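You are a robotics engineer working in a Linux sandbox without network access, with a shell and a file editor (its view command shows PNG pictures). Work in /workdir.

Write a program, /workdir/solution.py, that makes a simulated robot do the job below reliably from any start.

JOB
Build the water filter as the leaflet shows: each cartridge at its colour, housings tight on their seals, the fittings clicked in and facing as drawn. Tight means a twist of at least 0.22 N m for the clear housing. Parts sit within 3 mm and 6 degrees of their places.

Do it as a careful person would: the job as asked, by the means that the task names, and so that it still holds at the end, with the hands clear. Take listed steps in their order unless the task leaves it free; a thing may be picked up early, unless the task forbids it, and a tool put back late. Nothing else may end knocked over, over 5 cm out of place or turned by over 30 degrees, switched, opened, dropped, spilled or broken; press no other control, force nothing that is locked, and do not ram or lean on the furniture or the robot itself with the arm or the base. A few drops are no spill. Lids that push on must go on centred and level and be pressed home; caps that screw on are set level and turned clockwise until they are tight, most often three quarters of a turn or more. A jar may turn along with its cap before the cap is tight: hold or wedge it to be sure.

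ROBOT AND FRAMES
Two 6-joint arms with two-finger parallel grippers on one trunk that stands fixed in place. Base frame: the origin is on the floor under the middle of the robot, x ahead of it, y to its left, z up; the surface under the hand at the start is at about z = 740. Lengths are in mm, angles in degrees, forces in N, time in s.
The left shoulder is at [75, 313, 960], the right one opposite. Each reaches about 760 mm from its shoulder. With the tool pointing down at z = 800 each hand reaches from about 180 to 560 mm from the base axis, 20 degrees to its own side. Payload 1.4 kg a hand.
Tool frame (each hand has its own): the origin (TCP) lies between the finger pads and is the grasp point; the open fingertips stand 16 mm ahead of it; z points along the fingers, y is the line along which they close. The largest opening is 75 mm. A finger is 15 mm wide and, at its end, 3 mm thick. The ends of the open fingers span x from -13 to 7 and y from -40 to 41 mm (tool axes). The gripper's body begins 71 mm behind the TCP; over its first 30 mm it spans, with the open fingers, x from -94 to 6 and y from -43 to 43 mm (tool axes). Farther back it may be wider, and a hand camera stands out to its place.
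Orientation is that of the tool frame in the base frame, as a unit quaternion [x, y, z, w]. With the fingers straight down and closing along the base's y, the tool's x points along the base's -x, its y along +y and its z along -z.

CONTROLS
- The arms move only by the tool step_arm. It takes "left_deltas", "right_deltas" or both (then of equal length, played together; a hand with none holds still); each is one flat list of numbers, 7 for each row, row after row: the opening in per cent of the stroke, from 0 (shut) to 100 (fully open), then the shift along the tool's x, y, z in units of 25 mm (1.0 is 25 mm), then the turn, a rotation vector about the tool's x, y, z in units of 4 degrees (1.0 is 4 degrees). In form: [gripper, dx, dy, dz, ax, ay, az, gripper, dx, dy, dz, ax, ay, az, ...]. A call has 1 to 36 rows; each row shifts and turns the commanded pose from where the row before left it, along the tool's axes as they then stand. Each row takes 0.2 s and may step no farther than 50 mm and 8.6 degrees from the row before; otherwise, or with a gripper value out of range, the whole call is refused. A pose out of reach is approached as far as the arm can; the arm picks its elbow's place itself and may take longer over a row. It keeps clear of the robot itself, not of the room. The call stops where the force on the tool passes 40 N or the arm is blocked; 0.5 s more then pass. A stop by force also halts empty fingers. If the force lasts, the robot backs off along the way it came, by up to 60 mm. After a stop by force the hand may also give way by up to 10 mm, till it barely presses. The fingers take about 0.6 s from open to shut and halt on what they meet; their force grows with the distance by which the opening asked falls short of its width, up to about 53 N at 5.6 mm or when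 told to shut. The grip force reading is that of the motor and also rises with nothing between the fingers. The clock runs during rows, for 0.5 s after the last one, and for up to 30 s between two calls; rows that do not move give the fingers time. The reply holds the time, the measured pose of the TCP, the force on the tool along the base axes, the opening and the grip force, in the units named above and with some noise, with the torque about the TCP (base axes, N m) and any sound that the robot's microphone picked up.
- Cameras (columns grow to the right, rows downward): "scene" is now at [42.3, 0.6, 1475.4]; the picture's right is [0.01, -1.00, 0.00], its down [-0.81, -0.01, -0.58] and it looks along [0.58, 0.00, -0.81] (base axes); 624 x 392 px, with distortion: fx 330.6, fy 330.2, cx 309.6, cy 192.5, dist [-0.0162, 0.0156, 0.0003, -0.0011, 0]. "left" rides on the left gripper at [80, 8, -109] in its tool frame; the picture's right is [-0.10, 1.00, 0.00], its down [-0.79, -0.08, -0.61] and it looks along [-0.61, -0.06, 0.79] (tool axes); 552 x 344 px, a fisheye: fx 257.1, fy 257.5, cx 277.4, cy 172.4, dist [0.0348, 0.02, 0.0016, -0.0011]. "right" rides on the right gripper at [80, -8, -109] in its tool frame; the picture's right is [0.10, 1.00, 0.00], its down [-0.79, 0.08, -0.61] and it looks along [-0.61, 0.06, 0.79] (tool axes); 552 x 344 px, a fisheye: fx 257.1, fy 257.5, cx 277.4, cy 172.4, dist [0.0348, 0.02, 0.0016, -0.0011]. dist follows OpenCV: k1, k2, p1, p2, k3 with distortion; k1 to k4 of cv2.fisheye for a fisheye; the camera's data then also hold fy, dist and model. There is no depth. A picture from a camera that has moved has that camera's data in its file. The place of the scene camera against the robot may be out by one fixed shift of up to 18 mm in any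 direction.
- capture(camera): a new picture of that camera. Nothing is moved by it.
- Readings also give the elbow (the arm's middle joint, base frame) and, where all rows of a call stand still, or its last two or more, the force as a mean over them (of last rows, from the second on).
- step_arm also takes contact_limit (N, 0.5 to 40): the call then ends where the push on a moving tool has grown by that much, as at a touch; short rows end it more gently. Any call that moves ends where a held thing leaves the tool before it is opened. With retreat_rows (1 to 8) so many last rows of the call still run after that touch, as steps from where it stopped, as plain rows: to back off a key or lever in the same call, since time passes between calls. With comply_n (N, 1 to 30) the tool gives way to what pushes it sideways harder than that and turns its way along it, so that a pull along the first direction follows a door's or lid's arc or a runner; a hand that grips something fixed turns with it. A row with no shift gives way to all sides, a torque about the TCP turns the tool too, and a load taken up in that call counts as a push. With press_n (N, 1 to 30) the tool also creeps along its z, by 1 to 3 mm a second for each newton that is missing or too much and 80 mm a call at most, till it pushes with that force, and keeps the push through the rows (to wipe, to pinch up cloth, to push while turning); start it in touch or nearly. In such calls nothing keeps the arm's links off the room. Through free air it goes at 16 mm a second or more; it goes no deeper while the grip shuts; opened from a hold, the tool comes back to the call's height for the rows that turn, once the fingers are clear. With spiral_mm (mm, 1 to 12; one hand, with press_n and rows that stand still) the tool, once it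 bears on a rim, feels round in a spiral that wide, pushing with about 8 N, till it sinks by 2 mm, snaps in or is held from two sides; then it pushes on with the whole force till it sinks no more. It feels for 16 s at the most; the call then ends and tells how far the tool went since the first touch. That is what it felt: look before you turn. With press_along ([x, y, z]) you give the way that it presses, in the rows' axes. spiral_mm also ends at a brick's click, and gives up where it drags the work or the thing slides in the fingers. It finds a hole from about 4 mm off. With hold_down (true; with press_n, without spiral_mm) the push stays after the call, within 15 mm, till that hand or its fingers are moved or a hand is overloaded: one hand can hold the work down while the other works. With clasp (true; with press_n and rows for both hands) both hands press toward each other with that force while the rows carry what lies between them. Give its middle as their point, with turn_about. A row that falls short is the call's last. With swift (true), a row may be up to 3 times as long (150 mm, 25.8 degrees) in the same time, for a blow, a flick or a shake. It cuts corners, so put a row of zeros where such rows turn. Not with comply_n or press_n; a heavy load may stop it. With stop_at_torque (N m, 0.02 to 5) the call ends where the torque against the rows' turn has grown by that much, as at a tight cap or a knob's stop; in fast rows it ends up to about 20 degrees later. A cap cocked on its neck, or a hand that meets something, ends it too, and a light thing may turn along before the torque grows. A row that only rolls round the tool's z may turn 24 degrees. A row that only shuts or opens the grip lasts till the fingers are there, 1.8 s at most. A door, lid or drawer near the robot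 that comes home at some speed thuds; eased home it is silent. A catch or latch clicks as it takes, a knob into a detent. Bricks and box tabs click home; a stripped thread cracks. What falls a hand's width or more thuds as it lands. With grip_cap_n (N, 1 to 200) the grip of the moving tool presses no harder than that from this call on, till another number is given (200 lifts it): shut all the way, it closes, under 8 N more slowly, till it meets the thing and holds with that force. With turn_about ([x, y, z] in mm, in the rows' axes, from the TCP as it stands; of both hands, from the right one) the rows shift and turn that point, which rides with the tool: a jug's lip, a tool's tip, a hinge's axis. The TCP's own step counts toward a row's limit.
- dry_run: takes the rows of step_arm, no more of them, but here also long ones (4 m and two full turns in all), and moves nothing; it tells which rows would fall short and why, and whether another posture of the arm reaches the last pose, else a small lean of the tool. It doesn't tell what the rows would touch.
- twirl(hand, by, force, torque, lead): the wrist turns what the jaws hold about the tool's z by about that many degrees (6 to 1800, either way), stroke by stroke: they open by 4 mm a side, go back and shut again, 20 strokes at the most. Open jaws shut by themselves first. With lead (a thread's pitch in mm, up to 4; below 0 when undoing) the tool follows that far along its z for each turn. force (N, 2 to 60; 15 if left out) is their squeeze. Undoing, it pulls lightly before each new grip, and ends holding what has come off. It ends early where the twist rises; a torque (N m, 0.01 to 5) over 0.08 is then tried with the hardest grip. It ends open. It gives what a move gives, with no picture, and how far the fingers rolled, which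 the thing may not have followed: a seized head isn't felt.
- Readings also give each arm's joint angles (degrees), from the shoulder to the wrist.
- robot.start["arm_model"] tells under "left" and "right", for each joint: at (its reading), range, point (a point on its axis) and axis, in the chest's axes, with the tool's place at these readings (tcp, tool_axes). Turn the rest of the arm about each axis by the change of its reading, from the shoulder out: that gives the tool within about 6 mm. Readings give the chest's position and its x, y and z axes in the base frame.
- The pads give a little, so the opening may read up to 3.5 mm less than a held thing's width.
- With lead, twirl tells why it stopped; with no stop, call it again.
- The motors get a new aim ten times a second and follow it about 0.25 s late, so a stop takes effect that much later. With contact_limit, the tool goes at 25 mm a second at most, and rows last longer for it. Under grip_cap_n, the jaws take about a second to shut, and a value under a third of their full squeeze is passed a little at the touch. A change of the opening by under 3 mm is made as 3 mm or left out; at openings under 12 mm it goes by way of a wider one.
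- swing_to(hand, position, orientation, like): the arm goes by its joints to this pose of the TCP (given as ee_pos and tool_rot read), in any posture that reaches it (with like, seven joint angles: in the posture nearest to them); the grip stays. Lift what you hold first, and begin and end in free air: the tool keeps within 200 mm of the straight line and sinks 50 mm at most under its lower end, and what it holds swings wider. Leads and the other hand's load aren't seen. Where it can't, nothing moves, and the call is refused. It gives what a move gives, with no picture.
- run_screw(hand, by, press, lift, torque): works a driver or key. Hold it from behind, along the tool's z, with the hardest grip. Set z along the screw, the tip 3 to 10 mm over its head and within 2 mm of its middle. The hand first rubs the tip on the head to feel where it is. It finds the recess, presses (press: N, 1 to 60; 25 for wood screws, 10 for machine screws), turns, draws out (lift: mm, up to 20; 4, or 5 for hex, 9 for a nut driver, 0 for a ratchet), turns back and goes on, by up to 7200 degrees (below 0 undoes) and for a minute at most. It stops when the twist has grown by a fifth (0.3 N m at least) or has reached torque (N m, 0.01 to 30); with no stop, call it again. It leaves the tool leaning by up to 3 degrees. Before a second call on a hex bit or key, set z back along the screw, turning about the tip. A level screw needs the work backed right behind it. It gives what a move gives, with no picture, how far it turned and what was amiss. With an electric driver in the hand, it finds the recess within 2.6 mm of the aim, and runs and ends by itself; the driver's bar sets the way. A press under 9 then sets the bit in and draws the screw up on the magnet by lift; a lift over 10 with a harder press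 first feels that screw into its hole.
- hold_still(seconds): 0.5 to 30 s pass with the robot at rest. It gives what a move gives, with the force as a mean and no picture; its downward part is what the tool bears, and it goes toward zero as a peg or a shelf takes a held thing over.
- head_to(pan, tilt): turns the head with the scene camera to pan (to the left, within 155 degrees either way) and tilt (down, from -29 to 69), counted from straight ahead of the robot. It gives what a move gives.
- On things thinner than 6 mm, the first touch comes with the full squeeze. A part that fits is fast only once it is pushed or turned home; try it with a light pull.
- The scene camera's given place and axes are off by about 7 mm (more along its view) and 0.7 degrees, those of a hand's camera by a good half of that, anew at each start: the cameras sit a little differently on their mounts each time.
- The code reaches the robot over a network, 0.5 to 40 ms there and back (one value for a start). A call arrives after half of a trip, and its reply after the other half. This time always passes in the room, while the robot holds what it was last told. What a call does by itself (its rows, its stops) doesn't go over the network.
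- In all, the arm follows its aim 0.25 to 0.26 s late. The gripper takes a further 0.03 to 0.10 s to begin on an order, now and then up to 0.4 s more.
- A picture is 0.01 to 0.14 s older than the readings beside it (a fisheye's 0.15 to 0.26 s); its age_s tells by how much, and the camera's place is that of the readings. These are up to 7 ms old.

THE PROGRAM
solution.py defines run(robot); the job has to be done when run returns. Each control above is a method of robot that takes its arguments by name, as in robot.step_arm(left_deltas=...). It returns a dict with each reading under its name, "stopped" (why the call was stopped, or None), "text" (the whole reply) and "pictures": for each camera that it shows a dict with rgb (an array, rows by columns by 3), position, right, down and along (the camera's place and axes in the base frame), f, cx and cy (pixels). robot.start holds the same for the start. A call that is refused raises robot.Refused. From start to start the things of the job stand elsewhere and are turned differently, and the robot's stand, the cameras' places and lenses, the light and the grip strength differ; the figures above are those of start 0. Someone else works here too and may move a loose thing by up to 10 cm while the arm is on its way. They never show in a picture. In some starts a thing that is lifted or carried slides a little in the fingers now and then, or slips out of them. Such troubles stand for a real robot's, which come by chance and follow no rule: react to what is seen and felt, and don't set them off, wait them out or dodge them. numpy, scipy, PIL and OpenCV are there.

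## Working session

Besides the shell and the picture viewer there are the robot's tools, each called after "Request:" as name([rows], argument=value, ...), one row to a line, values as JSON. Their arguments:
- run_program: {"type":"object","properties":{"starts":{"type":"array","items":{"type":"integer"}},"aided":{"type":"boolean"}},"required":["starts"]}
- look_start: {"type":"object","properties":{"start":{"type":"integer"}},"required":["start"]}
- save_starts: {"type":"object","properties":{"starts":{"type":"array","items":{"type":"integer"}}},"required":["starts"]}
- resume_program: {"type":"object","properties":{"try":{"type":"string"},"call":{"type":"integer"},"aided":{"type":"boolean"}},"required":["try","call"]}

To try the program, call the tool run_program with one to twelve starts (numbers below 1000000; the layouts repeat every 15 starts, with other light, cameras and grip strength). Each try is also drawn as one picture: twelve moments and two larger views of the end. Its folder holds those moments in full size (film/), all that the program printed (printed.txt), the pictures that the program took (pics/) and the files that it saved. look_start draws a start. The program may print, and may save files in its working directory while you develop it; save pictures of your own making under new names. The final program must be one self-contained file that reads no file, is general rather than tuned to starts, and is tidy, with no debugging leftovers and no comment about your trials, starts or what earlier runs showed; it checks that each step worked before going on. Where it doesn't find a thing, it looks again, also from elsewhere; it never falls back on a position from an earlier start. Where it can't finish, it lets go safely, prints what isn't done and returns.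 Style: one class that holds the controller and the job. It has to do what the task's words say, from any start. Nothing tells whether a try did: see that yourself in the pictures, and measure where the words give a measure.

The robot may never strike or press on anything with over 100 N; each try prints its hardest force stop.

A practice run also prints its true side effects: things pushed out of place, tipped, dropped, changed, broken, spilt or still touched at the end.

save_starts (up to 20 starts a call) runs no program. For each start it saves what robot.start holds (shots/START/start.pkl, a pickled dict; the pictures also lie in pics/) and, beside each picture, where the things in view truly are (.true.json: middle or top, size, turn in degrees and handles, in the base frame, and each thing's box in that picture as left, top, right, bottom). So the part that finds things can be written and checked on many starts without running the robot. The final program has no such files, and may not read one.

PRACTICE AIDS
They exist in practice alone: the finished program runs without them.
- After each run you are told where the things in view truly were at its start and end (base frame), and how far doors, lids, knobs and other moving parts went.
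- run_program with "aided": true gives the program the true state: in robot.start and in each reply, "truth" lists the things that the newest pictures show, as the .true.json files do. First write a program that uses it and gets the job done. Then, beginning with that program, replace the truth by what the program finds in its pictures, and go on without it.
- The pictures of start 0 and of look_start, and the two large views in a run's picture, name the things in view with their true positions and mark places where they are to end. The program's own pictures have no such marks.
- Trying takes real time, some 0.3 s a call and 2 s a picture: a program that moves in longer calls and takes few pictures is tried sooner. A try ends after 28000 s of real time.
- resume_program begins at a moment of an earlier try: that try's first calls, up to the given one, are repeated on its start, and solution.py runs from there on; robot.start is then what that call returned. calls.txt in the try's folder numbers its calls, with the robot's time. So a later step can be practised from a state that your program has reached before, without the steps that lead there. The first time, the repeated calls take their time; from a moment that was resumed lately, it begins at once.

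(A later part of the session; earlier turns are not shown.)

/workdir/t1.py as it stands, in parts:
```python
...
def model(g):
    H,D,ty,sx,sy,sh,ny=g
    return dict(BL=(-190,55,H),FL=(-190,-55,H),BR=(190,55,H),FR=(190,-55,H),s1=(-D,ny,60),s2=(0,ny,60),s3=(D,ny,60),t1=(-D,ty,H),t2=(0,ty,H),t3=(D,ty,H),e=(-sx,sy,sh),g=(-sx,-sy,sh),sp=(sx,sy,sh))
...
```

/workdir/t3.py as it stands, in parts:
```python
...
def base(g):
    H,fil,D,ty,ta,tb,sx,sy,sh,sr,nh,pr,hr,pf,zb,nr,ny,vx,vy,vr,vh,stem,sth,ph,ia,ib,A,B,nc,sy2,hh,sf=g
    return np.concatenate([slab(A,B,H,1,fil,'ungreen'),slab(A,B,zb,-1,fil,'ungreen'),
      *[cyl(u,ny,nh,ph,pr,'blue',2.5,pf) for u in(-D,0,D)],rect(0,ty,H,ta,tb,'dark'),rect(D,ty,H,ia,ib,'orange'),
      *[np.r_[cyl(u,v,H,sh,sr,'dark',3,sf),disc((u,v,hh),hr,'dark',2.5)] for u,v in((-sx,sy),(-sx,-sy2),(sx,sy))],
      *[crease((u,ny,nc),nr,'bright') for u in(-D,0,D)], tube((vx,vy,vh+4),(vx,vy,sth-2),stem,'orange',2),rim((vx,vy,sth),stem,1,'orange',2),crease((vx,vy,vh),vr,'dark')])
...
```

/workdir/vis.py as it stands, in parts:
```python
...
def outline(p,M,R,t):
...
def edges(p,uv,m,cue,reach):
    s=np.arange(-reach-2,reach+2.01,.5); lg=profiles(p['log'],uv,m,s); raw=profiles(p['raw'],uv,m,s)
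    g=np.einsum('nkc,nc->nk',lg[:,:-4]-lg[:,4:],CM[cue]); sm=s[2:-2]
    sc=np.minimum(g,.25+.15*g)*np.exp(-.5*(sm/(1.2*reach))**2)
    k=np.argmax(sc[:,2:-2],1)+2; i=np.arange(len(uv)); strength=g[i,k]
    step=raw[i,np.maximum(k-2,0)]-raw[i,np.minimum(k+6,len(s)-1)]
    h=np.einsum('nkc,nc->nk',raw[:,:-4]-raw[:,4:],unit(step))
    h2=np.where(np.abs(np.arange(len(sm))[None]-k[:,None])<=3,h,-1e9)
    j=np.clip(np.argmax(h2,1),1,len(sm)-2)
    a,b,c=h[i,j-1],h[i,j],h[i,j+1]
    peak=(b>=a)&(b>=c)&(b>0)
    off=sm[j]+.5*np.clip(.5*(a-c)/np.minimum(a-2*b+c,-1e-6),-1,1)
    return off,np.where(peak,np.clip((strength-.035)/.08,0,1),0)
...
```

```bash
cd /workdir; cat runs/010_start5/out.txt
```

```text
swing 3.6 [ 0.22  0.62  0.77 -0.36  0.74  0.13] clock: 3.6
left_ee_pos: [334.0, 75.7, 796.2]
left_tool_rot: [0.25, 0.931, -0.075, 0.255]
left_wrist_force: [0.9, -0.2, 1.6]
left_wrist_torque: [-0.01, 0.05, -0.05]
left_width: 75.1
left_finger_force: 0.0
left_joint angles: [40.3, 17.5, 0.0, 133.9, -2.0, 94.5, 9.0]
left_elbow: [136.1, 235.9, 1212.1]

rest [ 0.12  0.42  0.47 -0.46  0.54  0.13]
dz -10 [ 0.02  0.37  0.82 -0.97  0.44  0.13]
dz 10 [ 0.02 -1.18  0.27  0.04  0.44  0.13]
dz -10 [ 0.12  0.57 -0.08  0.23  0.44  0.13]
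760 [331.5  78.  764.2] lag [ 0.12  0.7   0.15 -0.33  0.44  0.13] tau [ 0.03 -0.32 -0.24 -0.09 -0.02 -0.02] F [ 0.06 -0.04  0.93] [-0.01  0.01 -0.03]
754 [331.2  77.9 760.7] lag [ 0.02  1.2   0.11 -0.89  0.44  0.13] tau [-0.09 -1.47 -0.34  0.05  0.05 -0.03] F [-1.37  1.53  5.88] [ 0.02  0.07 -0.02]
748 [331.5  78.4 759.9] lag [ 0.12  2.42  0.25 -2.14  0.44  0.13] tau [ 0.05 -3.15 -0.52  0.2   0.03 -0.03] F [-3.99  3.12 12.96] [ 0.05  0.11 -0.01]
742 [331.2  78.1 759.2] lag [ 0.02  3.66  0.34 -3.48  0.34  0.13] tau [ 0.12 -5.11 -0.7   0.38  0.07 -0.05] F [-6.93  5.28 21.19] [ 0.08  0.12 -0.01]
736 [331.2  78.1 758.7] lag [ 0.02  4.92  0.4  -4.8   0.34  0.13] tau [ 0.26 -6.69 -0.87  0.56  0.   -0.04] F [-9.32  6.69 27.97] [ 0.12  0.23 -0.01]
dy 5 [331.9  79.  758.8] lag [-0.5   4.63  0.93 -4.7  -0.02 -0.5 ] tau [ 0.68 -7.16 -1.35  0.32 -0.14  0.04] F [-9.81  5.33 29.07]
dy 10 [332.   80.  758.8] lag [-0.64  4.46  0.84 -3.99  0.71 -0.74] tau [ 0.92 -6.67 -1.18  0.25 -0.32  0.07] F [-9.87  4.51 27.32]
dy 15 [332.   80.7 758.8] lag [-0.9   4.29  1.04 -3.47  1.14 -1.1 ] tau [ 1.27 -6.92 -1.43  0.09 -0.53  0.16] F [-10.36   3.48  27.98]
dy -5 [330.5  77.  758.7] lag [ 0.03  5.21 -0.55 -4.09 -0.21  1.05] tau [ 0.14 -6.51  0.04  1.01  0.17 -0.11] F [-11.08   8.67  28.86]
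dy -15 [330.1  75.4 758.5] lag [ 0.2   5.32 -0.39 -5.83 -1.74  1.65] tau [ 0.06 -6.67 -0.01  1.2   0.39 -0.21] F [-10.85   8.91  29.31]
roll 4 [331.2  77.6 758.7] lag [-0.81  4.59  0.96 -5.49 -1.48 -0.57] tau [ 0.97 -7.24 -1.2   0.52 -0.01 -0.01] F [-10.76   5.08  29.68]
roll 8 [330.9  77.5 758.7] lag [-0.43  4.67  0.87 -5.42 -0.7  -0.77] tau [ 0.79 -6.3  -0.79  0.58 -0.03  0.04] F [-9.94  5.07 26.27]
roll -4 [332.   78.3 758.6] lag [-0.45  4.66  1.07 -5.65 -0.64  1.34] tau [ 0.49 -6.9  -1.07  0.49 -0.03 -0.06] F [-9.62  6.07 28.33]
roll -8 [332.5  78.7 758.7] lag [-0.51  4.7   0.89 -5.35 -0.92  1.25] tau [ 0.52 -7.11 -0.96  0.57 -0.09 -0.11] F [-10.2    6.55  29.59]
up [ 0.22 -0.98 -0.73  0.64 -0.26 -0.27]
down [ 0.22  0.28  0.48 -0.04 -0.26 -0.27] [335.   78.4 765.5]
press 37.7 [333.9  79.2 759.9] lag [ 0.12 -0.82  0.18  1.26 -0.26 -0.17] tau [ 0.02 -3.68 -0.61  0.23  0.07 -0.02] clock: 37.7
left_ee_pos: [333.9, 79.2, 759.9]
left_tool_rot: [0.246, 0.933, -0.067, 0.256]
left_wrist_force: [-5.1, 5.0, 16.4]
left_mean force: [-4.66, 3.64, 15.01]
left_wrist_torque: [0.05, 0.12, 0.01]
left_width: 0.0
left_finger_force: 43.7
left_joint angles: [40.4, 24.6, 0.0, 135.8, -10.6, 95.5, 9.3]
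left_elbow: [159.1, 216.0, 1200.0]
right_ee_pos: [265.4, -458.6, 1004.2]
right_tool_rot: [0.001, 1.0, -0.009, -0.003]
right_wrist_force: [-0.2, 1.0, -0.4]
right_mean force: [0.39, 0.01, 0.02]
right_wrist_torque: [0.0, -0.03, -0.01]
right_width: 75.1
right_finger_force: 0.0
right_joint angles: [-31.9, 5.0, 0.0, 93.9, 80.8, 91.0, -31.8]
right_elbow: [96.9, -323.2, 1223.0]
left joints allow a turn about the tool's z of: [130.0, -110.0]
chest position: [-0.4, -0.0, 959.8]
chest axes: [[1.0, 0.0, 0.0003], [0.0, 1.0, 0.0], [-0.0003, 0.0, 1.0]]
head pan, tilt: [-0.7, 53.8]
after [333.9  79.2 759.9] lag [ 0.12 -0.82  0.18  1.26 -0.26 -0.17] F [-4.35  3.77 16.28]
up [ 0.32 -3.31 -1.88  4.31 -0.26  0.03] [328.2  84.7 798.8]
swing 41.2 [-0.18 -0.5  -0.7   0.5  -0.52 -0.19]
dz -10 [-0.08  0.17  0.61 -0.48 -0.62 -0.09]
dz 20 [ 0.02 -1.07 -0.69  0.56 -0.62 -0.09]
dz -20 [-0.08  0.37  0.41 -0.28 -0.62 -0.09]
swing 50.5 [ 0.2   0.8   0.77 -0.66  0.73  0.23] 
rest [ 0.2   0.6   0.37 -0.36  0.43  0.23]
dz -10 [ 0.1   0.85  0.13 -0.57  0.33  0.23]
dz 10 [ 0.1  -0.7  -0.33  0.64  0.33  0.23]
dz -10 [ 0.1   0.95  0.13 -0.37  0.33  0.13]
760 [332.  -77.6 764.6] lag [ 0.    0.69  0.45 -0.73  0.33  0.13] tau [-0.   -0.25 -0.27 -0.1  -0.03 -0.  ] F [0.32 0.18 0.65] [0.01 0.05 0.02]
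754 [332.4 -77.8 758.6] lag [ 0.1   0.68  0.42 -0.59  0.33  0.13] tau [-0.   -0.75 -0.35 -0.07  0.    0.04] F [-0.41 -0.19  2.67] [-0.02  0.05 -0.04]
748 [332.3 -77.8 758.2] lag [ 0.1   1.9   0.45 -1.84  0.23  0.13] tau [ 0.13 -3.22 -0.7   0.07  0.01 -0.01] F [-3.81 -2.64 12.75] [-0.03  0.07  0.  ]
742 [331.8 -77.6 757.9] lag [ 0.    3.15  0.45 -3.18  0.23  0.13] tau [ 0.09 -4.5  -0.79  0.21  0.02 -0.04] F [-5.55 -4.3  18.24] [-0.02  0.12  0.03]
736 [331.8 -77.7 757.5] lag [ 0.    4.41  0.51 -4.4   0.23  0.13] tau [ 0.16 -6.31 -0.71  0.54  0.09 -0.06] F [-8.86 -6.64 26.44] [-0.12  0.16  0.  ]
dy 5 [331.6 -76.7 757.2] lag [ 0.11  4.8  -0.24 -3.99 -0.42  0.64] tau [ 0.19 -6.07  0.25  1.01  0.12 -0.04] F [-11.07  -8.3   26.98]
dy 10 [331.1 -75.9 757.3] lag [ 0.2   5.   -0.4  -4.47 -1.08  1.25] tau [-0.03 -6.28  0.28  1.13  0.29 -0.14] F [-10.96  -9.22  27.93]
dy 15 [330.9 -75.4 757.4] lag [ 0.28  5.11 -0.58 -5.04 -1.84  1.75] tau [ 0.03 -6.4   0.39  1.29  0.4  -0.22] F [-11.35  -9.49  28.65]
dy -5 [332.7 -78.5 757.2] lag [-0.82  4.12  1.14 -4.6  -0.83 -0.31] tau [ 0.75 -6.73 -1.15  0.31 -0.13  0.05] F [-9.69 -4.92 27.34]
dy -15 [333.4 -80.5 757.5] lag [-0.92  3.77  1.15 -2.97  1.13 -0.71] tau [ 0.99 -5.97 -1.18  0.05 -0.4   0.14] F [-8.9  -3.29 24.06]
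roll 4 [332.1 -78.1 757.2] lag [ 0.13  4.64 -0.12 -3.36  0.65  1.03] tau [ 0.11 -5.5   0.36  0.93  0.02 -0.1 ] F [-10.18  -8.04  24.89]
roll 8 [333.2 -79.1 757.3] lag [-0.13  4.59  0.1  -3.65 -0.22  1.64] tau [ 0.12 -6.23 -0.18  0.72  0.04 -0.12] F [-10.06  -7.85  27.03]
roll -4 [332.3 -77.4 757.4] lag [ 0.07  4.58  0.07 -3.49  0.21 -0.28] tau [ 0.24 -5.63 -0.46  0.51  0.05 -0.01] F [-8.65 -6.14 23.74]
roll -8 [332.6 -77.1 757.5] lag [ 0.05  4.55  0.07 -3.52  0.2  -0.37] tau [ 0.36 -5.31 -0.3   0.59  0.08 -0.  ] F [-8.69 -5.68 22.76]
up [-0.4  -1.2  -0.43  0.54 -0.27  0.13]
down [ 0.    0.56  0.59 -0.74 -0.27  0.13] [333.2 -78.4 766.7]
press 84.6 [332.9 -78.6 758.1] lag [ 0.   -1.24  0.19  1.46 -0.27  0.13] tau [ 0.17 -3.48 -0.54  0.23  0.05 -0.01] 
after [332.9 -78.6 758.1] lag [ 0.   -1.24  0.19  1.46 -0.27  0.13] F [-6.13 -3.54 17.17]
up [ 0.2  -4.23 -1.67  5.22 -0.17  0.23] [329.9 -82.5 795.9]
swing 88.1 [-0.1  -0.71 -0.5   0.71 -0.42 -0.2 ]
dz -10 [-0.1  -0.05  0.31 -0.37 -0.42 -0.2 ]
dz 20 [-0.1  -0.88 -0.88  0.76 -0.42 -0.2 ]
dz -20 [-0.1   0.46  0.51 -0.47 -0.42 -0.2 ]
```

```bash
mkdir -p /workdir/src; cd /workdir/src; cat > a_geo.py <<'EOF'
"""Builds the three-stage water filter with two arms, guided by the cameras.

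Lengths are in mm, angles in degrees, forces in N and torques in N m. Poses are
4 x 4 matrices. Things are found by fitting models of their outlines to the
edges in a picture; the arms are calibrated against the filter base.
"""
from itertools import product
from types import SimpleNamespace as Record

import cv2
import numpy as np
from scipy import ndimage
from scipy.optimize import least_squares
from scipy.spatial.transform import Rotation

# ---------------------------------------------------------------- geometry

UP = np.array([0.0, 0.0, 1.0])


def unit(v):
    v = np.asarray(v, float)
    return v / (np.linalg.norm(v, axis=-1, keepdims=True) + 1e-12)


def pose(at=(0, 0, 0), turn=(0, 0, 0)):
    """The pose with this place and this rotation vector."""
    T = np.eye(4)
    T[:3, :3] = cv2.Rodrigues(np.radians(np.asarray(turn, float)))[0]
    T[:3, 3] = at
    return T


def upright(x, y, z, yaw=0.0):
    return pose((x, y, z), (0, 0, yaw))


def inverse(T):
    return np.linalg.inv(T)


def carry(T, points):
    return np.asarray(points, float) @ T[:3, :3].T + T[:3, 3]


def nudge(T, step):
    """T shifted by step[:3] and turned about its own origin by step[3:], in the outer axes."""
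    out = pose(turn=step[3:]) @ T
    out[:3, 3] = T[:3, 3] + step[:3]
    return out


def shifted(T, by):
    return nudge(T, np.r_[by, 0, 0, 0])


def gap(A, B):
    """The step for which nudge(A, step) is B."""
    turn = Rotation.from_matrix(B[:3, :3] @ A[:3, :3].T).as_rotvec()
    return np.r_[B[:3, 3] - A[:3, 3], np.degrees(turn)]


def heading(v):
    return np.degrees(np.arctan2(v[1], v[0]))


def wrap(angle, period=360.0):
    return (angle + period / 2) % period - period / 2


def tilt(T):
    return np.degrees(np.arccos(np.clip(T[2, 2], -1, 1)))


def tool_at(at, yaw=0.0, pitch=0.0, lean=0.0):
    """A tool pose: fingers down, raised by pitch towards yaw, and leant about that direction."""
    return (upright(*at, yaw) @ pose(turn=(lean, 0, 0)) @ pose(turn=(0, -pitch, 0))
            @ np.diag([-1.0, 1.0, -1.0, 1.0]))


def between(A, B, step=25.0, turn=5.0):
    """Evenly spaced poses from just after A up to B."""
    d = gap(A, B)
    n = int(max(1, np.ceil(np.linalg.norm(d[:3]) / step), np.ceil(np.linalg.norm(d[3:]) / turn)))
    return [nudge(A, d * i / n) for i in range(1, n + 1)]

EOF
cat > b_shape.py <<'EOF'

# ---------------------------------------------------------------- outline models
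#
# A model is a table with one row for each bit of outline: a point, its tangent, the
# direction in which the edge faces, the radius by which it is rounded, how nearly the
# outline's normal must agree with that direction to be seen, and a colour cue. A cue
# weighs the step of log(r, g, b) from the outside to the inside; "any" takes its size.

CUES = {"any": (0, 0, 0), "bright": (.33, .33, .33), "dark": (-.33, -.33, -.33),
        "blue": (-.6, 0, .6), "orange": (.6, 0, -.6), "red": (1, -1.4, .4),
        "ungreen": (1.3, -1.5, .2)}
CUE_WEIGHTS = np.array(list(CUES.values()), np.float32)


def bits(points, tangent, facing, radius, limit, cue, both_ways=True):
    n = len(points)
    rows = np.c_[points, np.broadcast_to(unit(tangent), (n, 3)), np.broadcast_to(unit(facing), (n, 3)),
                 np.tile([radius, limit, list(CUES).index(cue)], (n, 1))]
    if not both_ways:
        return rows
    back = rows.copy()
    back[:, 3:6] *= -1
    return np.r_[rows, back]


def spaced(a, b, n):
    return np.asarray(a, float) + np.outer((np.arange(n) + .5) / n, np.subtract(b, a))


def spokes(n):
    a = (np.arange(n) + .5) * 2 * np.pi / n
    return np.c_[np.cos(a), np.sin(a), 0 * a]


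def rim(z, r, side, cue, n=36, fillet=0.0):
    """The upper (side 1) or lower (side -1) rim of a cylinder, where it is an outline."""
    d = spokes(n)
    return bits((r - fillet) * d + (z - side * fillet) * UP, np.cross(UP, d), d + side * UP, fillet, .72, cue)


def ring(z, r, cue, n=24, facing=0):
    """A circle drawn on a face; with facing 1 or -1, only its half nearer to that side of the view."""
    d = spokes(n)
    return bits(r * d + z * UP, np.cross(UP, d), d + .6 * facing * UP, 0, .55 if facing else -2, cue, False)


def tube(a, b, r, cue, n):
    return bits(spaced(a, b, n), np.subtract(b, a), UP, r, -2, cue)


def wall(z0, z1, r, cue, n):
    return tube(z0 * UP, z1 * UP, r, cue, n)


def cylinder(z0, z1, r, cue, n=36, fillet=0.0):
    sides = max(1, int(round((z1 - z0) * n / (2 * np.pi * r) / 1.5)))
    return np.r_[rim(z1, r, 1, cue, n, fillet), rim(z0, r, -1, cue, n), wall(z0 + 1, z1 - 1 - fillet, r, cue, sides)]


def hoop(z, r, thickness, cue, n=48):
    d = spokes(n)
    return bits(r * d + z * UP, np.cross(UP, d), UP, thickness / 2, -2, cue)


def sides_of(a, b, z):
    corners = np.array([[-a, -b, z], [a, -b, z], [a, b, z], [-a, b, z]], float)
    return zip(corners, np.roll(corners, -1, 0))


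def patch(z, a, b, cue):
    return np.concatenate([bits(spaced(p, q, int(np.linalg.norm(q - p) / 4)), q - p, UP, 0, -2, cue, False)
                           for p, q in sides_of(a, b, z)])


def slab(z, a, b, side, fillet, cue):
    return np.concatenate([bits(spaced(p, q, int(np.linalg.norm(q - p) / 8)), q - p,
                                np.cross(unit(q - p), UP) + side * UP, fillet, .72, cue)
                           for p, q in sides_of(a - fillet, b - fillet, z - side * fillet)])


def put(T, *models):
    """The models joined and moved by T."""
    rows = np.concatenate(models)
    return np.c_[carry(T, rows[:, :3]), rows[:, 3:6] @ T[:3, :3].T, rows[:, 6:9] @ T[:3, :3].T, rows[:, 9:]]

EOF
cat > d_vision.py <<'EOF'

# ---------------------------------------------------------------- pictures


def make_view(picture, camera, hidden=None):
    """A picture made ready for fitting; camera is its pose and hidden marks pixels to leave out."""
    rgb = picture["rgb"].astype(np.float32)
    return Record(lens=picture, camera=camera, solids=[], rgb=cv2.GaussianBlur(rgb, (0, 0), .7),
                  log=np.log(cv2.GaussianBlur(rgb, (0, 0), 1.0) + 12),
                  hidden=np.zeros(rgb.shape[:2], bool) if hidden is None else hidden)


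def project(view, points):
    X = (np.asarray(points, float) - view.camera[:3, 3]) @ view.camera[:3, :3]
    lens, d = view.lens, view.lens["dist"]
    if lens["model"] == "fisheye":
        r = np.hypot(X[..., 0], X[..., 1]) + 1e-12
        a = np.arctan2(r, X[..., 2])
        s = a * a
        k = a * (1 + s * (d[0] + s * (d[1] + s * (d[2] + s * d[3])))) / r
        x, y = X[..., 0] * k, X[..., 1] * k
    else:
        depth = np.maximum(X[..., 2], 1.0)
        a, b = X[..., 0] / depth, X[..., 1] / depth
        s = np.minimum(a * a + b * b, 4.0)
        k = 1 + s * (d[0] + s * (d[1] + s * d[4]))
        x = a * k + 2 * d[2] * a * b + d[3] * (s + 2 * a * a)
        y = b * k + 2 * d[3] * a * b + d[2] * (s + 2 * b * b)
    return np.stack([lens["f"] * x + lens["cx"], lens["fy"] * y + lens["cy"]], -1)


def sample(image, pixels):
    flat = pixels.reshape(-1, pixels.shape[-2], 2).astype(np.float32)
    out = cv2.remap(image, flat, None, cv2.INTER_LINEAR, borderMode=cv2.BORDER_REPLICATE)
    return out.reshape(pixels.shape[:-1] + image.shape[2:])


def in_sight(view, pixels):
    height, width = view.hidden.shape
    u, v = np.round(pixels[..., 0]).astype(int), np.round(pixels[..., 1]).astype(int)
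    inside = (u > 4) & (u < width - 5) & (v > 4) & (v < height - 5)
    return inside & ~view.hidden[np.clip(v, 0, height - 1), np.clip(u, 0, width - 1)]


def unblocked(view, points):
    """Which points no upright cylinder (x, y, z0, z1, r) of the view's solids covers."""
    eye = view.camera[:3, 3]
    ray = points - eye
    free = np.ones(len(points), bool)
    fall = np.where(np.abs(ray[:, 2]) < 1e-6, 1e-6, ray[:, 2])
    for x, y, z0, z1, r in view.solids:
        span = np.clip(np.sort([(z0 - eye[2]) / fall, (z1 - eye[2]) / fall], axis=0), 0, 1)
        to_axis = np.array([x, y]) - eye[:2]
        near = np.clip(ray[:, :2] @ to_axis / (np.sum(ray[:, :2] ** 2, 1) + 1e-9), *span)
        free &= (span[1] <= span[0]) | (np.linalg.norm(near[:, None] * ray[:, :2] - to_axis, axis=1) > r)
    return free


def contour(view, model, T):
    """The model's outline points at pose T, their normals and tangents, and which of them show."""
    rows = put(T, model)
    ray, tangent, radius = rows[:, :3] - view.camera[:3, 3], rows[:, 3:6], rows[:, 9:10]
    across = np.cross(ray, tangent)
    s = np.clip(radius / (np.linalg.norm(across, axis=1, keepdims=True) + 1e-9), 0, .9)
    back = -unit(ray - tangent * np.sum(ray * tangent, 1, keepdims=True))
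    normal = unit(across) * np.sqrt(1 - s * s) + back * s
    shows = np.sum(normal * rows[:, 6:9], 1) > rows[:, 10]
    return rows[:, :3] + radius * normal, normal, tangent, shows


def on_picture(view, points, normal, tangent):
    """Pixels of outline points, and the outward directions there."""
    pixels = project(view, points)
    along = unit(project(view, points + .2 * tangent) - pixels)
    out = np.stack([along[..., 1], -along[..., 0]], -1)
    return pixels, out * np.sign(np.sum(out * (project(view, points + .2 * normal) - pixels), -1, keepdims=True))


def contrast(step, cue):
    """How well steps of log colour (points first) agree with the points' cues."""
    shape = (-1,) + (1,) * (step.ndim - 2)
    directed = np.sum(step * CUE_WEIGHTS[cue].reshape(shape + (3,)), -1)
    return np.where(cue.reshape(shape) == 0, .5 * np.linalg.norm(step, axis=-1), directed)


def find_edges(view, pixels, out, cue, reach):
    """Offset along out of the best edge within reach of each pixel, and its weight."""
    s = np.arange(-reach - 2, reach + 2.01, .5)
    line = pixels[:, None] + out[:, None] * s[:, None]
    side = 1.2 * np.c_[-out[:, 1], out[:, 0]][:, None]
    log, rgb = (sum(sample(image, line + k * side) for k in (-1, 0, 1)) / 3 for image in (view.log, view.rgb))
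    s, rows = s[2:-2], np.arange(len(pixels))
    strength = contrast(log[:, :-4] - log[:, 4:], cue)
    merit = np.minimum(strength, .25 + .15 * strength) * np.exp(-.5 * (s / (1.2 * reach)) ** 2)
    k = np.argmax(merit[:, 2:-2], 1) + 2
    colour = unit(rgb[rows, k - 2] - rgb[rows, k + 6 - (k + 6 >= rgb.shape[1]) * 2])
    slope = np.einsum("nkc,nc->nk", rgb[:, :-4] - rgb[:, 4:], colour)
    nearby = np.abs(np.arange(len(s)) - k[:, None]) <= 3
    j = np.clip(np.argmax(np.where(nearby, slope, -1e9), 1), 1, len(s) - 2)
    a, b, c = slope[rows, j - 1], slope[rows, j], slope[rows, j + 1]
    offset = s[j] + .5 * np.clip(.5 * (a - c) / np.minimum(a - 2 * b + c, -1e-6), -1, 1)
    peak = (b >= a) & (b >= c) & (b > 0)
    return offset, peak * np.clip((strength[rows, k] - .035) / .08, 0, 1)


def measure(view, model, T, reach):
    """The visible outline against the picture: offsets, weights and their slopes by nudges of T."""
    points, normal, tangent, shows = contour(view, model, T)
    pixels, out = on_picture(view, points, normal, tangent)
    rows = np.flatnonzero(shows & in_sight(view, pixels) & unblocked(view, points))
    points, pixels, out = points[rows], pixels[rows], out[rows]
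    offset = weight = np.zeros(0)
    if len(rows):
        offset, weight = find_edges(view, pixels, out, model[rows, 11].astype(int), reach)
    G = np.stack([np.sum((project(view, points + .05 * e) - pixels) * out, 1) / .05 for e in np.eye(3)], 1)
    return Record(rows=rows, pixels=pixels, out=out, offset=offset, weight=weight,
                  slopes=np.c_[G, np.radians(np.cross(points - T[:3, 3], G))])


def fit(views, model, T, spread, reaches=(6, 4, 3, 2, 2), expected=None):
    """Refines the pose T. spread tells how far it may be from the expected one (six sigmas or a covariance)."""
    expected = T if expected is None else expected
    spread = np.asarray(spread, float)
    prior = .5 * (np.diag(spread ** -2) if spread.ndim == 1 else np.linalg.inv(spread))
    for reach in reaches:
        seen = [measure(view, model, T, reach) for view in views]
        J, offset, weight = (np.concatenate([getattr(m, k) for m in seen]) for k in ("slopes", "offset", "weight"))
        step, drawn = np.zeros(6), prior @ gap(T, expected)
        for width in (.7, .6, .4, .3, .3):
            w = weight / (1 + ((offset - J @ step) / (width * reach)) ** 2) ** 2
            information = J.T @ (J * w[:, None])
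            step = np.linalg.solve(information + prior, J.T @ (w * offset) + drawn)
        T = nudge(T, step)
    hits = np.sum(weight * np.exp(-.5 * ((offset - J @ step) / .7) ** 2))
    return Record(pose=T, hits=hits, share=hits / max(len(offset), 1), count=len(offset), information=information)


def scan(view, model, poses, span, step, keep=5):
    """The best fitting of all level shifts, up to span, of these poses."""
    ticks = np.arange(-span, span + .1, step)
    grid = np.stack([*np.meshgrid(ticks, ticks), np.zeros((len(ticks),) * 2)], -1).reshape(-1, 3)
    image = cv2.GaussianBlur(view.log, (0, 0), 1.0)
    found = []
    for T in poses:
        points, normal, tangent, shows = contour(view, model, T)
        rows = np.flatnonzero(shows)
        rows = rows[np.linspace(0, len(rows) - 1, min(len(rows), 70)).astype(int)]
        out = on_picture(view, points[rows], normal[rows], tangent[rows])[1][:, None] * 2.0
        pixels = project(view, points[rows, None] + grid)
        agree = contrast(sample(image, pixels - out) - sample(image, pixels + out), model[rows, 11].astype(int))
        score = np.mean(in_sight(view, pixels) * np.clip(agree / .2, -.5, 1), 0).reshape(len(ticks), -1)
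        peaks = np.flatnonzero(score == ndimage.maximum_filter(score, 5))
        found += [(score.flat[i], T, grid[i]) for i in peaks[np.argsort(-score.flat[peaks])[:keep]]]
    found.sort(key=lambda f: -f[0])
    return [shifted(T, by) for _, T, by in found[:keep]]

EOF
cd ..; python3 - <<'EOF'
import pickle,numpy as np,cv2
from devlib import *
from geo import *
L=pickle.load(open('runs/008_start5/log.pkl','rb'))['log']
def crop(i,x,y,w,h,sc):
    im=L[i]['pic']['rgb'][::-1,::-1,::-1]; c=im[max(0,y):y+h,max(0,x):x+w]
    return cv2.resize(np.clip(c*1.3,0,255).astype(np.uint8),(int(w*sc),int(h*sc)),interpolation=cv2.INTER_CUBIC)
row1=np.hstack([crop(20,230,225,100,100,4),crop(19,220,205,100,100,4),crop(21,215,215,110,110,3.637),crop(20,330,145,100,100,4)])
row2=np.hstack([crop(16,165,215,110,110,3.637),crop(39,240,200,100,100,4),crop(44,380,205,100,100,4),crop(43,185,180,100,100,4)])
row3=np.hstack([crop(36,230,225,120,120,3.334),crop(44,380,80,150,150,2.667),crop(43,190,95,130,130,3.077),crop(39,30,205,110,110,3.637)])
cv2.imwrite('tmp/a.png',np.vstack([row1,row2,row3]))
EOF
```

```text
(no output)
```

View /workdir/tmp/a.png

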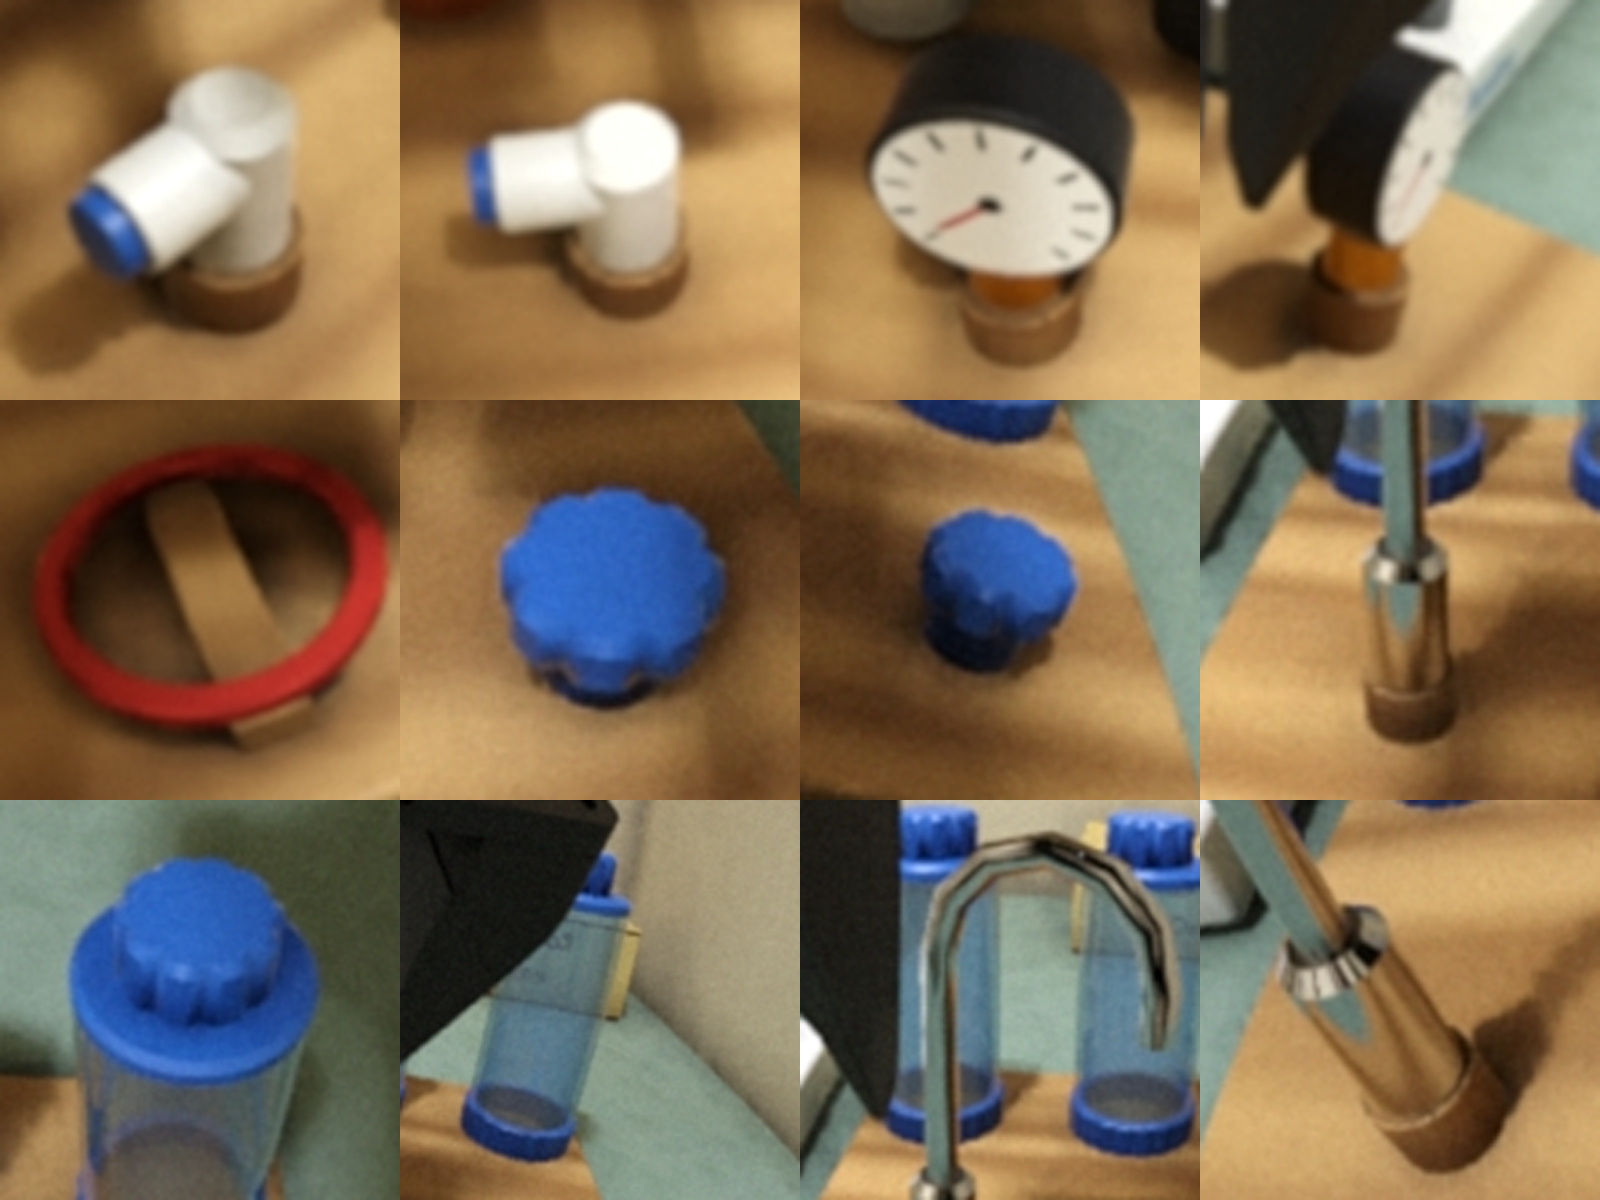

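```bash
cd /workdir/src; cat > e_arm.py <<'EOF'

# ---------------------------------------------------------------- the arms

JOINTS = [0, 1, 3, 4, 5, 6]
STIFFNESS = np.array([1.4, 1.4, 1.4, .175, .175, .175])    # motor torque for a degree of lag
FRICTION = np.array([.2, .8, .45, .5, .42, .25])           # lag of a moving joint
FLEX = np.array([0, .12, .1, .55, .55, 0])                 # unread yield for each N m
BACKLASH = np.array([-.12, 0, 0, 0, -.08, -.08])
FINGER_EDGE = np.array([[-41.75, 1.48, -27], [-6.33, -.2, 13.78], [6.51, 0, 14.96],
                        [6.68, 2.59, 14.72], [6.63, 7.38, -11.88], [6.93, 22.9, -50]])


def make_arm(start, hand):
    model, side = start["arm_model"][hand], 1 if hand == "left" else -1
    chest = np.array(start["chest position"])
    home = pose(model["tcp"] + chest)
    home[:3, :3] = Rotation.from_matrix(np.transpose(model["tool_axes"])).as_matrix()
    camera = pose((80, 8 * side, -109.5))
    camera[:3, :3] = Rotation.from_matrix(np.transpose(
        [[-.0975 * side, .9952, 0], [-.7873, -.0772 * side, -.6117], [-.6088, -.0597 * side, .7911]])).as_matrix()
    zero = np.array(model["at"])[JOINTS]
    return Record(name=hand, side=side, zero=zero, limits=np.array(model["range"])[JOINTS], home=home,
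                  points=np.array(model["point"])[JOINTS] + chest, axes=unit(np.array(model["axis"])[JOINTS]),
                  camera=camera, errors=np.zeros(18), joints=zero.copy(), aim=zero.copy(), way=np.zeros(6),
                  opening=75.0, width=75.0, held=None)


def chain(arm, joints):
    """The tool's pose and the joints' points and axes."""
    T, points, axes = np.eye(4), np.zeros((6, 3)), np.zeros((6, 3))
    for i in range(6):
        points[i], axes[i] = carry(T, arm.points[i]), T[:3, :3] @ arm.axes[i]
        turn = pose(turn=arm.axes[i] * (joints[i] - arm.zero[i]))
        turn[:3, 3] = arm.points[i] - turn[:3, :3] @ arm.points[i]
        T = T @ turn
    return T @ arm.home, points, axes


def jacobian(arm, joints):
    """The tool's pose, and its nudge for a degree of each joint."""
    T, points, axes = chain(arm, joints)
    return T, np.c_[np.radians(np.cross(axes, T[:3, 3] - points)), axes].T


def solve(arm, target, joints):
    """Joint angles for a tool pose, found from these on, and by how much they miss it."""
    scale = np.array([1, 1, 1, 3, 3, 3.0])
    for _ in range(40):
        T, J = jacobian(arm, joints)
        error, J = gap(T, target) * scale, J * scale[:, None]
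        if np.linalg.norm(error) < .02:
            break
        step = np.linalg.solve(J.T @ J + .01 * np.eye(6), J.T @ error)
        joints = np.clip(joints + step * min(1, 20 / np.abs(step).max()), *arm.limits.T)
    return joints, np.linalg.norm(error)


def weight_torques(arm, joints):
    T, points, axes = chain(arm, joints)
    middles = np.r_[(points[1:4] + points[2:5]) / 2, [points[5], carry(T, (-35, 0, -85))]]
    weights = np.outer([1.3, 1.0, .4, .4, .7], -9.81 * UP)
    return np.array([np.sum(np.cross(middles - points[j], weights)[max(0, j - 1):], 0) @ axes[j] / 1000
                     for j in range(6)])


def misreading(errors, torques, way):
    """True joint angles less the read ones. errors holds offsets, the camera's seat and extra flex."""
    return errors[:6] + FLEX * (1 + errors[12:]) * torques + BACKLASH * way


def finger_model(width):
    rows = []
    for side in (1, -1):
        edge = FINGER_EDGE * (1, side, 1) + (0, side * width / 2, 0)
        rows += [bits(spaced(a, b, n), (b - a) * side * SG, UP, 0, -2, "dark", False)
                 for a, b, n in zip(edge, edge[1:], (16, 3, 1, 10, 14))]
    return np.concatenate(rows)
SG=-1


def gripper_cover(view, tool, width):
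    """The pixels that the camera's own gripper covers."""
    finger = np.r_[FINGER_EDGE, [[7, 29, -58], [7, 20, -70], [-60, 2, -55], [7, 0, -60]]]
    body = np.array(list(product((-94, 7), (-50, 50), (-63, -100))), float)
    cover = np.zeros(view.hidden.shape, np.uint8)
    for corners in (finger + (0, width / 2, 0), finger * (1, -1, 1) - (0, width / 2, 0), body):
        lines = np.concatenate([spaced(a, b, 8) for a in corners for b in corners])
        hull = cv2.convexHull(project(view, carry(tool, lines)).round().astype(np.int32))
        cv2.fillConvexPoly(cover, hull, 1)
    return cv2.dilate(cover, np.ones((7, 7), np.uint8)) > 0


def sighting(arm, camera, found, of_base):
    """What a fit tells about the arm's errors, with its noise."""
    noise = .25 * np.linalg.inv(found.information + 1e-4 * np.eye(6))
    if of_base:
        lever = np.eye(6)
        lever[:3, 3:] = np.radians(np.cross(np.eye(3), found.pose[:3, 3] - camera[:3, 3])).T
        noise += lever @ np.diag(np.square([.3, .3, .3, .1, .1, .1])) @ lever.T
    else:
        noise += np.diag(np.square([.1, .1, .1, .03, .03, .03]))
    return Record(arm=arm, joints=arm.joints, way=arm.way.copy(), torques=weight_torques(arm, arm.joints),
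                  camera=camera, pose=found.pose, of_base=of_base, whiten=np.linalg.cholesky(np.linalg.inv(noise)).T)


def calibrate(arms, sightings, base):
    """Fits the arms' errors to the sightings; gives the base's pose and each sighting's misfit."""
    spread = np.r_[[2.5] * 6, [4] * 3, [.4] * 3, [.3] * 6]

    def misfits(x):
        errors = dict(zip((arm.name for arm in arms), x[4:].reshape(-1, 18)))
        out = []
        for s in sightings:
            e = errors[s.arm.name]
            thing = nudge(s.arm.camera, e[6:12])
            if s.of_base:
                thing = chain(s.arm, s.joints + misreading(e, s.torques, s.way))[0] @ thing
            thing = inverse(thing) @ (upright(*x[:4]) if s.of_base else np.eye(4))
            out.append(s.whiten @ gap(s.pose, s.camera @ thing))
        return np.array(out)

    def residuals(x):
        return np.r_[misfits(x).ravel(), (x[2] - TABLE) / 1.5, (x[4:].reshape(-1, 18) / spread).ravel()]

    first = np.r_[base[:3, 3], heading(base[:3, 0]), np.ravel([arm.errors for arm in arms])]
    x = least_squares(residuals, first, loss="soft_l1", f_scale=2.0, ftol=1e-4, max_nfev=15).x
    for arm, errors in zip(arms, x[4:].reshape(-1, 18)):
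        arm.errors = errors
    return upright(*x[:4]), np.linalg.norm(misfits(x), axis=1)

EOF
cat > c_parts.py <<'EOF'

# ---------------------------------------------------------------- the kit
#
# A part's frame has its origin in the middle of its lower end and z along its axis. Like
# the base's, its x points to the right and its y to the back when it faces as drawn.

TABLE = 740.0
DECK, NECK_TOP, SOCKET_TOP = 32.0, 46.0, 46.6
NECKS = (-85.0, 0.0, 85.0)
SOCKETS = {"elbow": (-160, 30), "gauge": (-160, -28), "spout": (160, 30), "wheel": (160, -28)}

BASE = np.concatenate([
    slab(DECK, 190.2, 55, 1, 4.2, "ungreen"), slab(3.8, 190.2, 55, -1, 4.2, "ungreen"),
    put(pose((0, -42.5, 0)), patch(DECK, 17.7, 5.9, "dark")),
    put(pose((85, -42.5, 0)), patch(DECK, 17.8, 6.3, "orange")),
    *(put(pose((x, 0, 0)), cylinder(NECK_TOP, 60, 6.1, "blue", 15, 3.7), ring(44.3, 22, "bright", 27, -1))
      for x in NECKS),
    *(put(pose((*SOCKETS[name], 0)), rim(DECK, 10.1, -1, "dark", 21), wall(33, 44, 10.1, "dark", 4),
          ring(SOCKET_TOP, 4.8, "dark", 12)) for name in ("elbow", "gauge", "spout")),
    put(pose((*SOCKETS["wheel"], 0)), wall(49, 55, 3.8, "orange", 3), ring(45.5, 11.4, "dark", 23, -1))])

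EOF
cd ..; cat > build.sh <<'EOF'
#!/bin/bash
cd /workdir; cat src/[a-z]_*.py > fb.py
EOF
chmod +x build.sh; ./build.sh
cat > dbg.py <<'EOF'
import fb, numpy as np, cv2, pickle
from fb import *
np.set_printoptions(suppress=True,linewidth=220,precision=2)
def paint(view,items,sc=2,gain=1.2,reach=2,box=None):
    im=cv2.resize(np.clip(view.lens['rgb'][...,::-1]*float(gain),0,255).astype(np.uint8),None,fx=sc,fy=sc,interpolation=cv2.INTER_CUBIC).copy()
    hid=cv2.resize(view.hidden.astype(np.uint8),None,fx=sc,fy=sc,interpolation=cv2.INTER_NEAREST)
    cs,_=cv2.findContours(hid,cv2.RETR_LIST,cv2.CHAIN_APPROX_NONE); cv2.drawContours(im,cs,-1,(90,90,0),1)
    allp=[]
    for model,T in items:
        m=measure(view,model,T,reach)
        for q,o,off,w in zip(m.pixels,m.out,m.offset,m.weight):
            a=tuple((((q+.5)*sc-.5)*16).round().astype(int).tolist()); b=tuple((((q+o*off+.5)*sc-.5)*16).round().astype(int).tolist())
            if w>.3: cv2.line(im,a,b,(255,0,255),1,cv2.LINE_AA,4)
            cv2.circle(im,a,14,(0,255,0) if w>.3 else (0,0,255),-1,cv2.LINE_AA,4); allp.append(q)
    if box and allp:
        c=(np.min(allp,0)+np.max(allp,0))/2*sc
        im=cv2.getRectSubPix(im,(box,box),(float(round(c[0])),float(round(c[1]))))
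    return im[::-1,::-1] if view.lens['model']=='fisheye' else im
def truthpose(t,dz=0): return upright(*t['centre'][:2],t['foot_top_z'][0]+dz,t['yaw'])
def grid(ims,cols):
    h=max(i.shape[0] for i in ims);w=max(i.shape[1] for i in ims); W=np.zeros((h*((len(ims)+cols-1)//cols),w*cols,3),np.uint8)
    for k,im in enumerate(ims): W[k//cols*h:k//cols*h+im.shape[0],k%cols*w:k%cols*w+im.shape[1]]=im
    return W
EOF
cat > t9.py <<'EOF'
from dbg import *
import time
D=pickle.load(open('runs/008_start5/log.pkl','rb')); L=D['log']; st=D['start']
arms={h:make_arm(st,h) for h in('left','right')}
base=truthpose([t for t in st['truth'] if t['name']=='filter base'][0])
def setq(e):
    a=arms[e['cam']]; q=np.array(e['state'][a.name+'_joint angles'])[JOINTS]; a.way=np.sign(q-a.joints); a.joints=q; a.width=e['state'][a.name+'_width']; return a
def view_of(e,a):
    tool=chain(a,a.joints+misreading(a.errors,weight_torques(a,a.joints),a.way))[0]
    v=make_view(e['pic'],tool@nudge(a.camera,a.errors[6:12])); v.hidden=gripper_cover(v,tool,a.width); return v
S=[]
for e in L:
    if e['tag']=='g100':
        a=setq(e); v=make_view(e['pic'],a.camera); M=finger_model(a.width)
        c=[fit([v],M,pose((-.8*i,j,-.6*i)),[3,3,3,.35,.35,.35],(4,3),np.eye(4)) for i in(-6,0,6) for j in(-6,0,6)]
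        f=max(c,key=lambda f:f.hits); f=fit([v],M,f.pose,[3,3,3,.35,.35,.35],(3,2,2),np.eye(4)); print(a.name,f.share,gap(np.eye(4),f.pose)); S.append(sighting(a,a.camera,f,False))
base,_=calibrate(list(arms.values()),S,base)
for e in L:
    if e['cam']=='scene': continue
    a=setq(e)
    if e['tag']=='base':
        t=time.time(); v=view_of(e,a)
        c=[fit([v],BASE,T,[20,20,20,5,5,5],(8,6,4,3,2,2)) for T in scan(v,BASE,[nudge(base,[0,0,0,0,0,y]) for y in(-4,0,4)],30,3,4)]
        f=max(c,key=lambda f:f.hits); t1=time.time(); S.append(sighting(a,v.camera,f,True)); d=gap(base,f.pose); base,mis=calibrate(list(arms.values()),S,base)
        print(a.name,[round(x.share,2) for x in c],f.count,d,mis[-1].round(1),round(t1-t,2),round(time.time()-t1,2))
print(base[:3,3],heading(base[:3,0]),mis); [print(a.errors) for a in arms.values()]
V=[]
for e in L:
    if e['cam']=='scene': continue
    a=setq(e)
    V.append(view_of(e,a)); V[-1].tag=e['tag']
pickle.dump((V,st['truth']),open('tmp/v8.pkl','wb'))
cv2.imwrite('tmp/a.png',grid([paint(V[i],[(BASE,base)],1.5) for i in (29,30,48,49)],2))
EOF
python3 t9.py
```

```text
left 0.9551597267828391 [ 2.89  0.41 -3.78 -0.08 -0.26 -0.09]
left 0.9566755656846727 [ 2.89  0.42 -3.78 -0.07 -0.26 -0.08]
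right 0.9675589614565051 [ 0.6  -5.74  0.15  0.27 -0.07 -0.08]
right 0.975342412705115 [ 0.59 -5.71  0.15  0.26 -0.05 -0.07]
left [np.float64(0.66), np.float64(0.66), np.float64(0.19), np.float64(0.18)] 207 [ 3.98  5.95 -2.71 -1.37  0.28  5.03] 0.1 0.06 0.17
left [np.float64(0.7), np.float64(0.7), np.float64(0.7), np.float64(0.13)] 338 [-2.28 -5.21 -2.7   0.04  0.11  0.39] 1.2 0.07 0.25
left [np.float64(0.73), np.float64(0.73), np.float64(0.72), np.float64(0.17)] 271 [-1.43  0.58  0.4   0.    0.39  0.15] 2.0 0.07 0.16
left [np.float64(0.75), np.float64(0.75), np.float64(0.75), np.float64(0.15)] 373 [ 0.57  0.83  1.53 -0.14 -0.06 -0.01] 3.3 0.07 0.16
right [np.float64(0.76), np.float64(0.76), np.float64(0.76), np.float64(0.23)] 297 [ -4.63   2.27 -11.26  -0.11   1.62   3.93] 5.3 0.07 0.48
right [np.float64(0.8), np.float64(0.8), np.float64(0.8), np.float64(0.19)] 349 [ 0.46 -1.47  0.42 -0.24  0.53 -0.65] 1.1 0.08 0.4
right [np.float64(0.81), np.float64(0.81), np.float64(0.81), np.float64(0.18)] 310 [-2.59  1.57 -0.15  0.29  0.24 -0.14] 2.5 0.07 0.36
right [np.float64(0.8), np.float64(0.8), np.float64(0.8), np.float64(0.1)] 388 [ 0.84 -0.55  1.89  0.25  0.03 -0.01] 4.5 0.08 0.28
[518.13   7.58 739.2 ] -87.2641026848487 [0.39 0.36 0.47 0.38 2.74 3.01 2.79 3.9  1.68 2.24 2.75 4.53]
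[-0.4  -1.39  1.17  0.68 -0.3  -5.27 -3.33 -0.49  3.44 -0.    0.24 -0.02  0.   -0.5  -0.03 -0.33 -0.    0.  ]
[ 1.32 -0.98  0.42 -0.39  1.81  3.59 -0.67  5.62 -0.22 -0.2   0.05  0.17 -0.   -0.44  0.   -0.1   0.01  0.  ]
```

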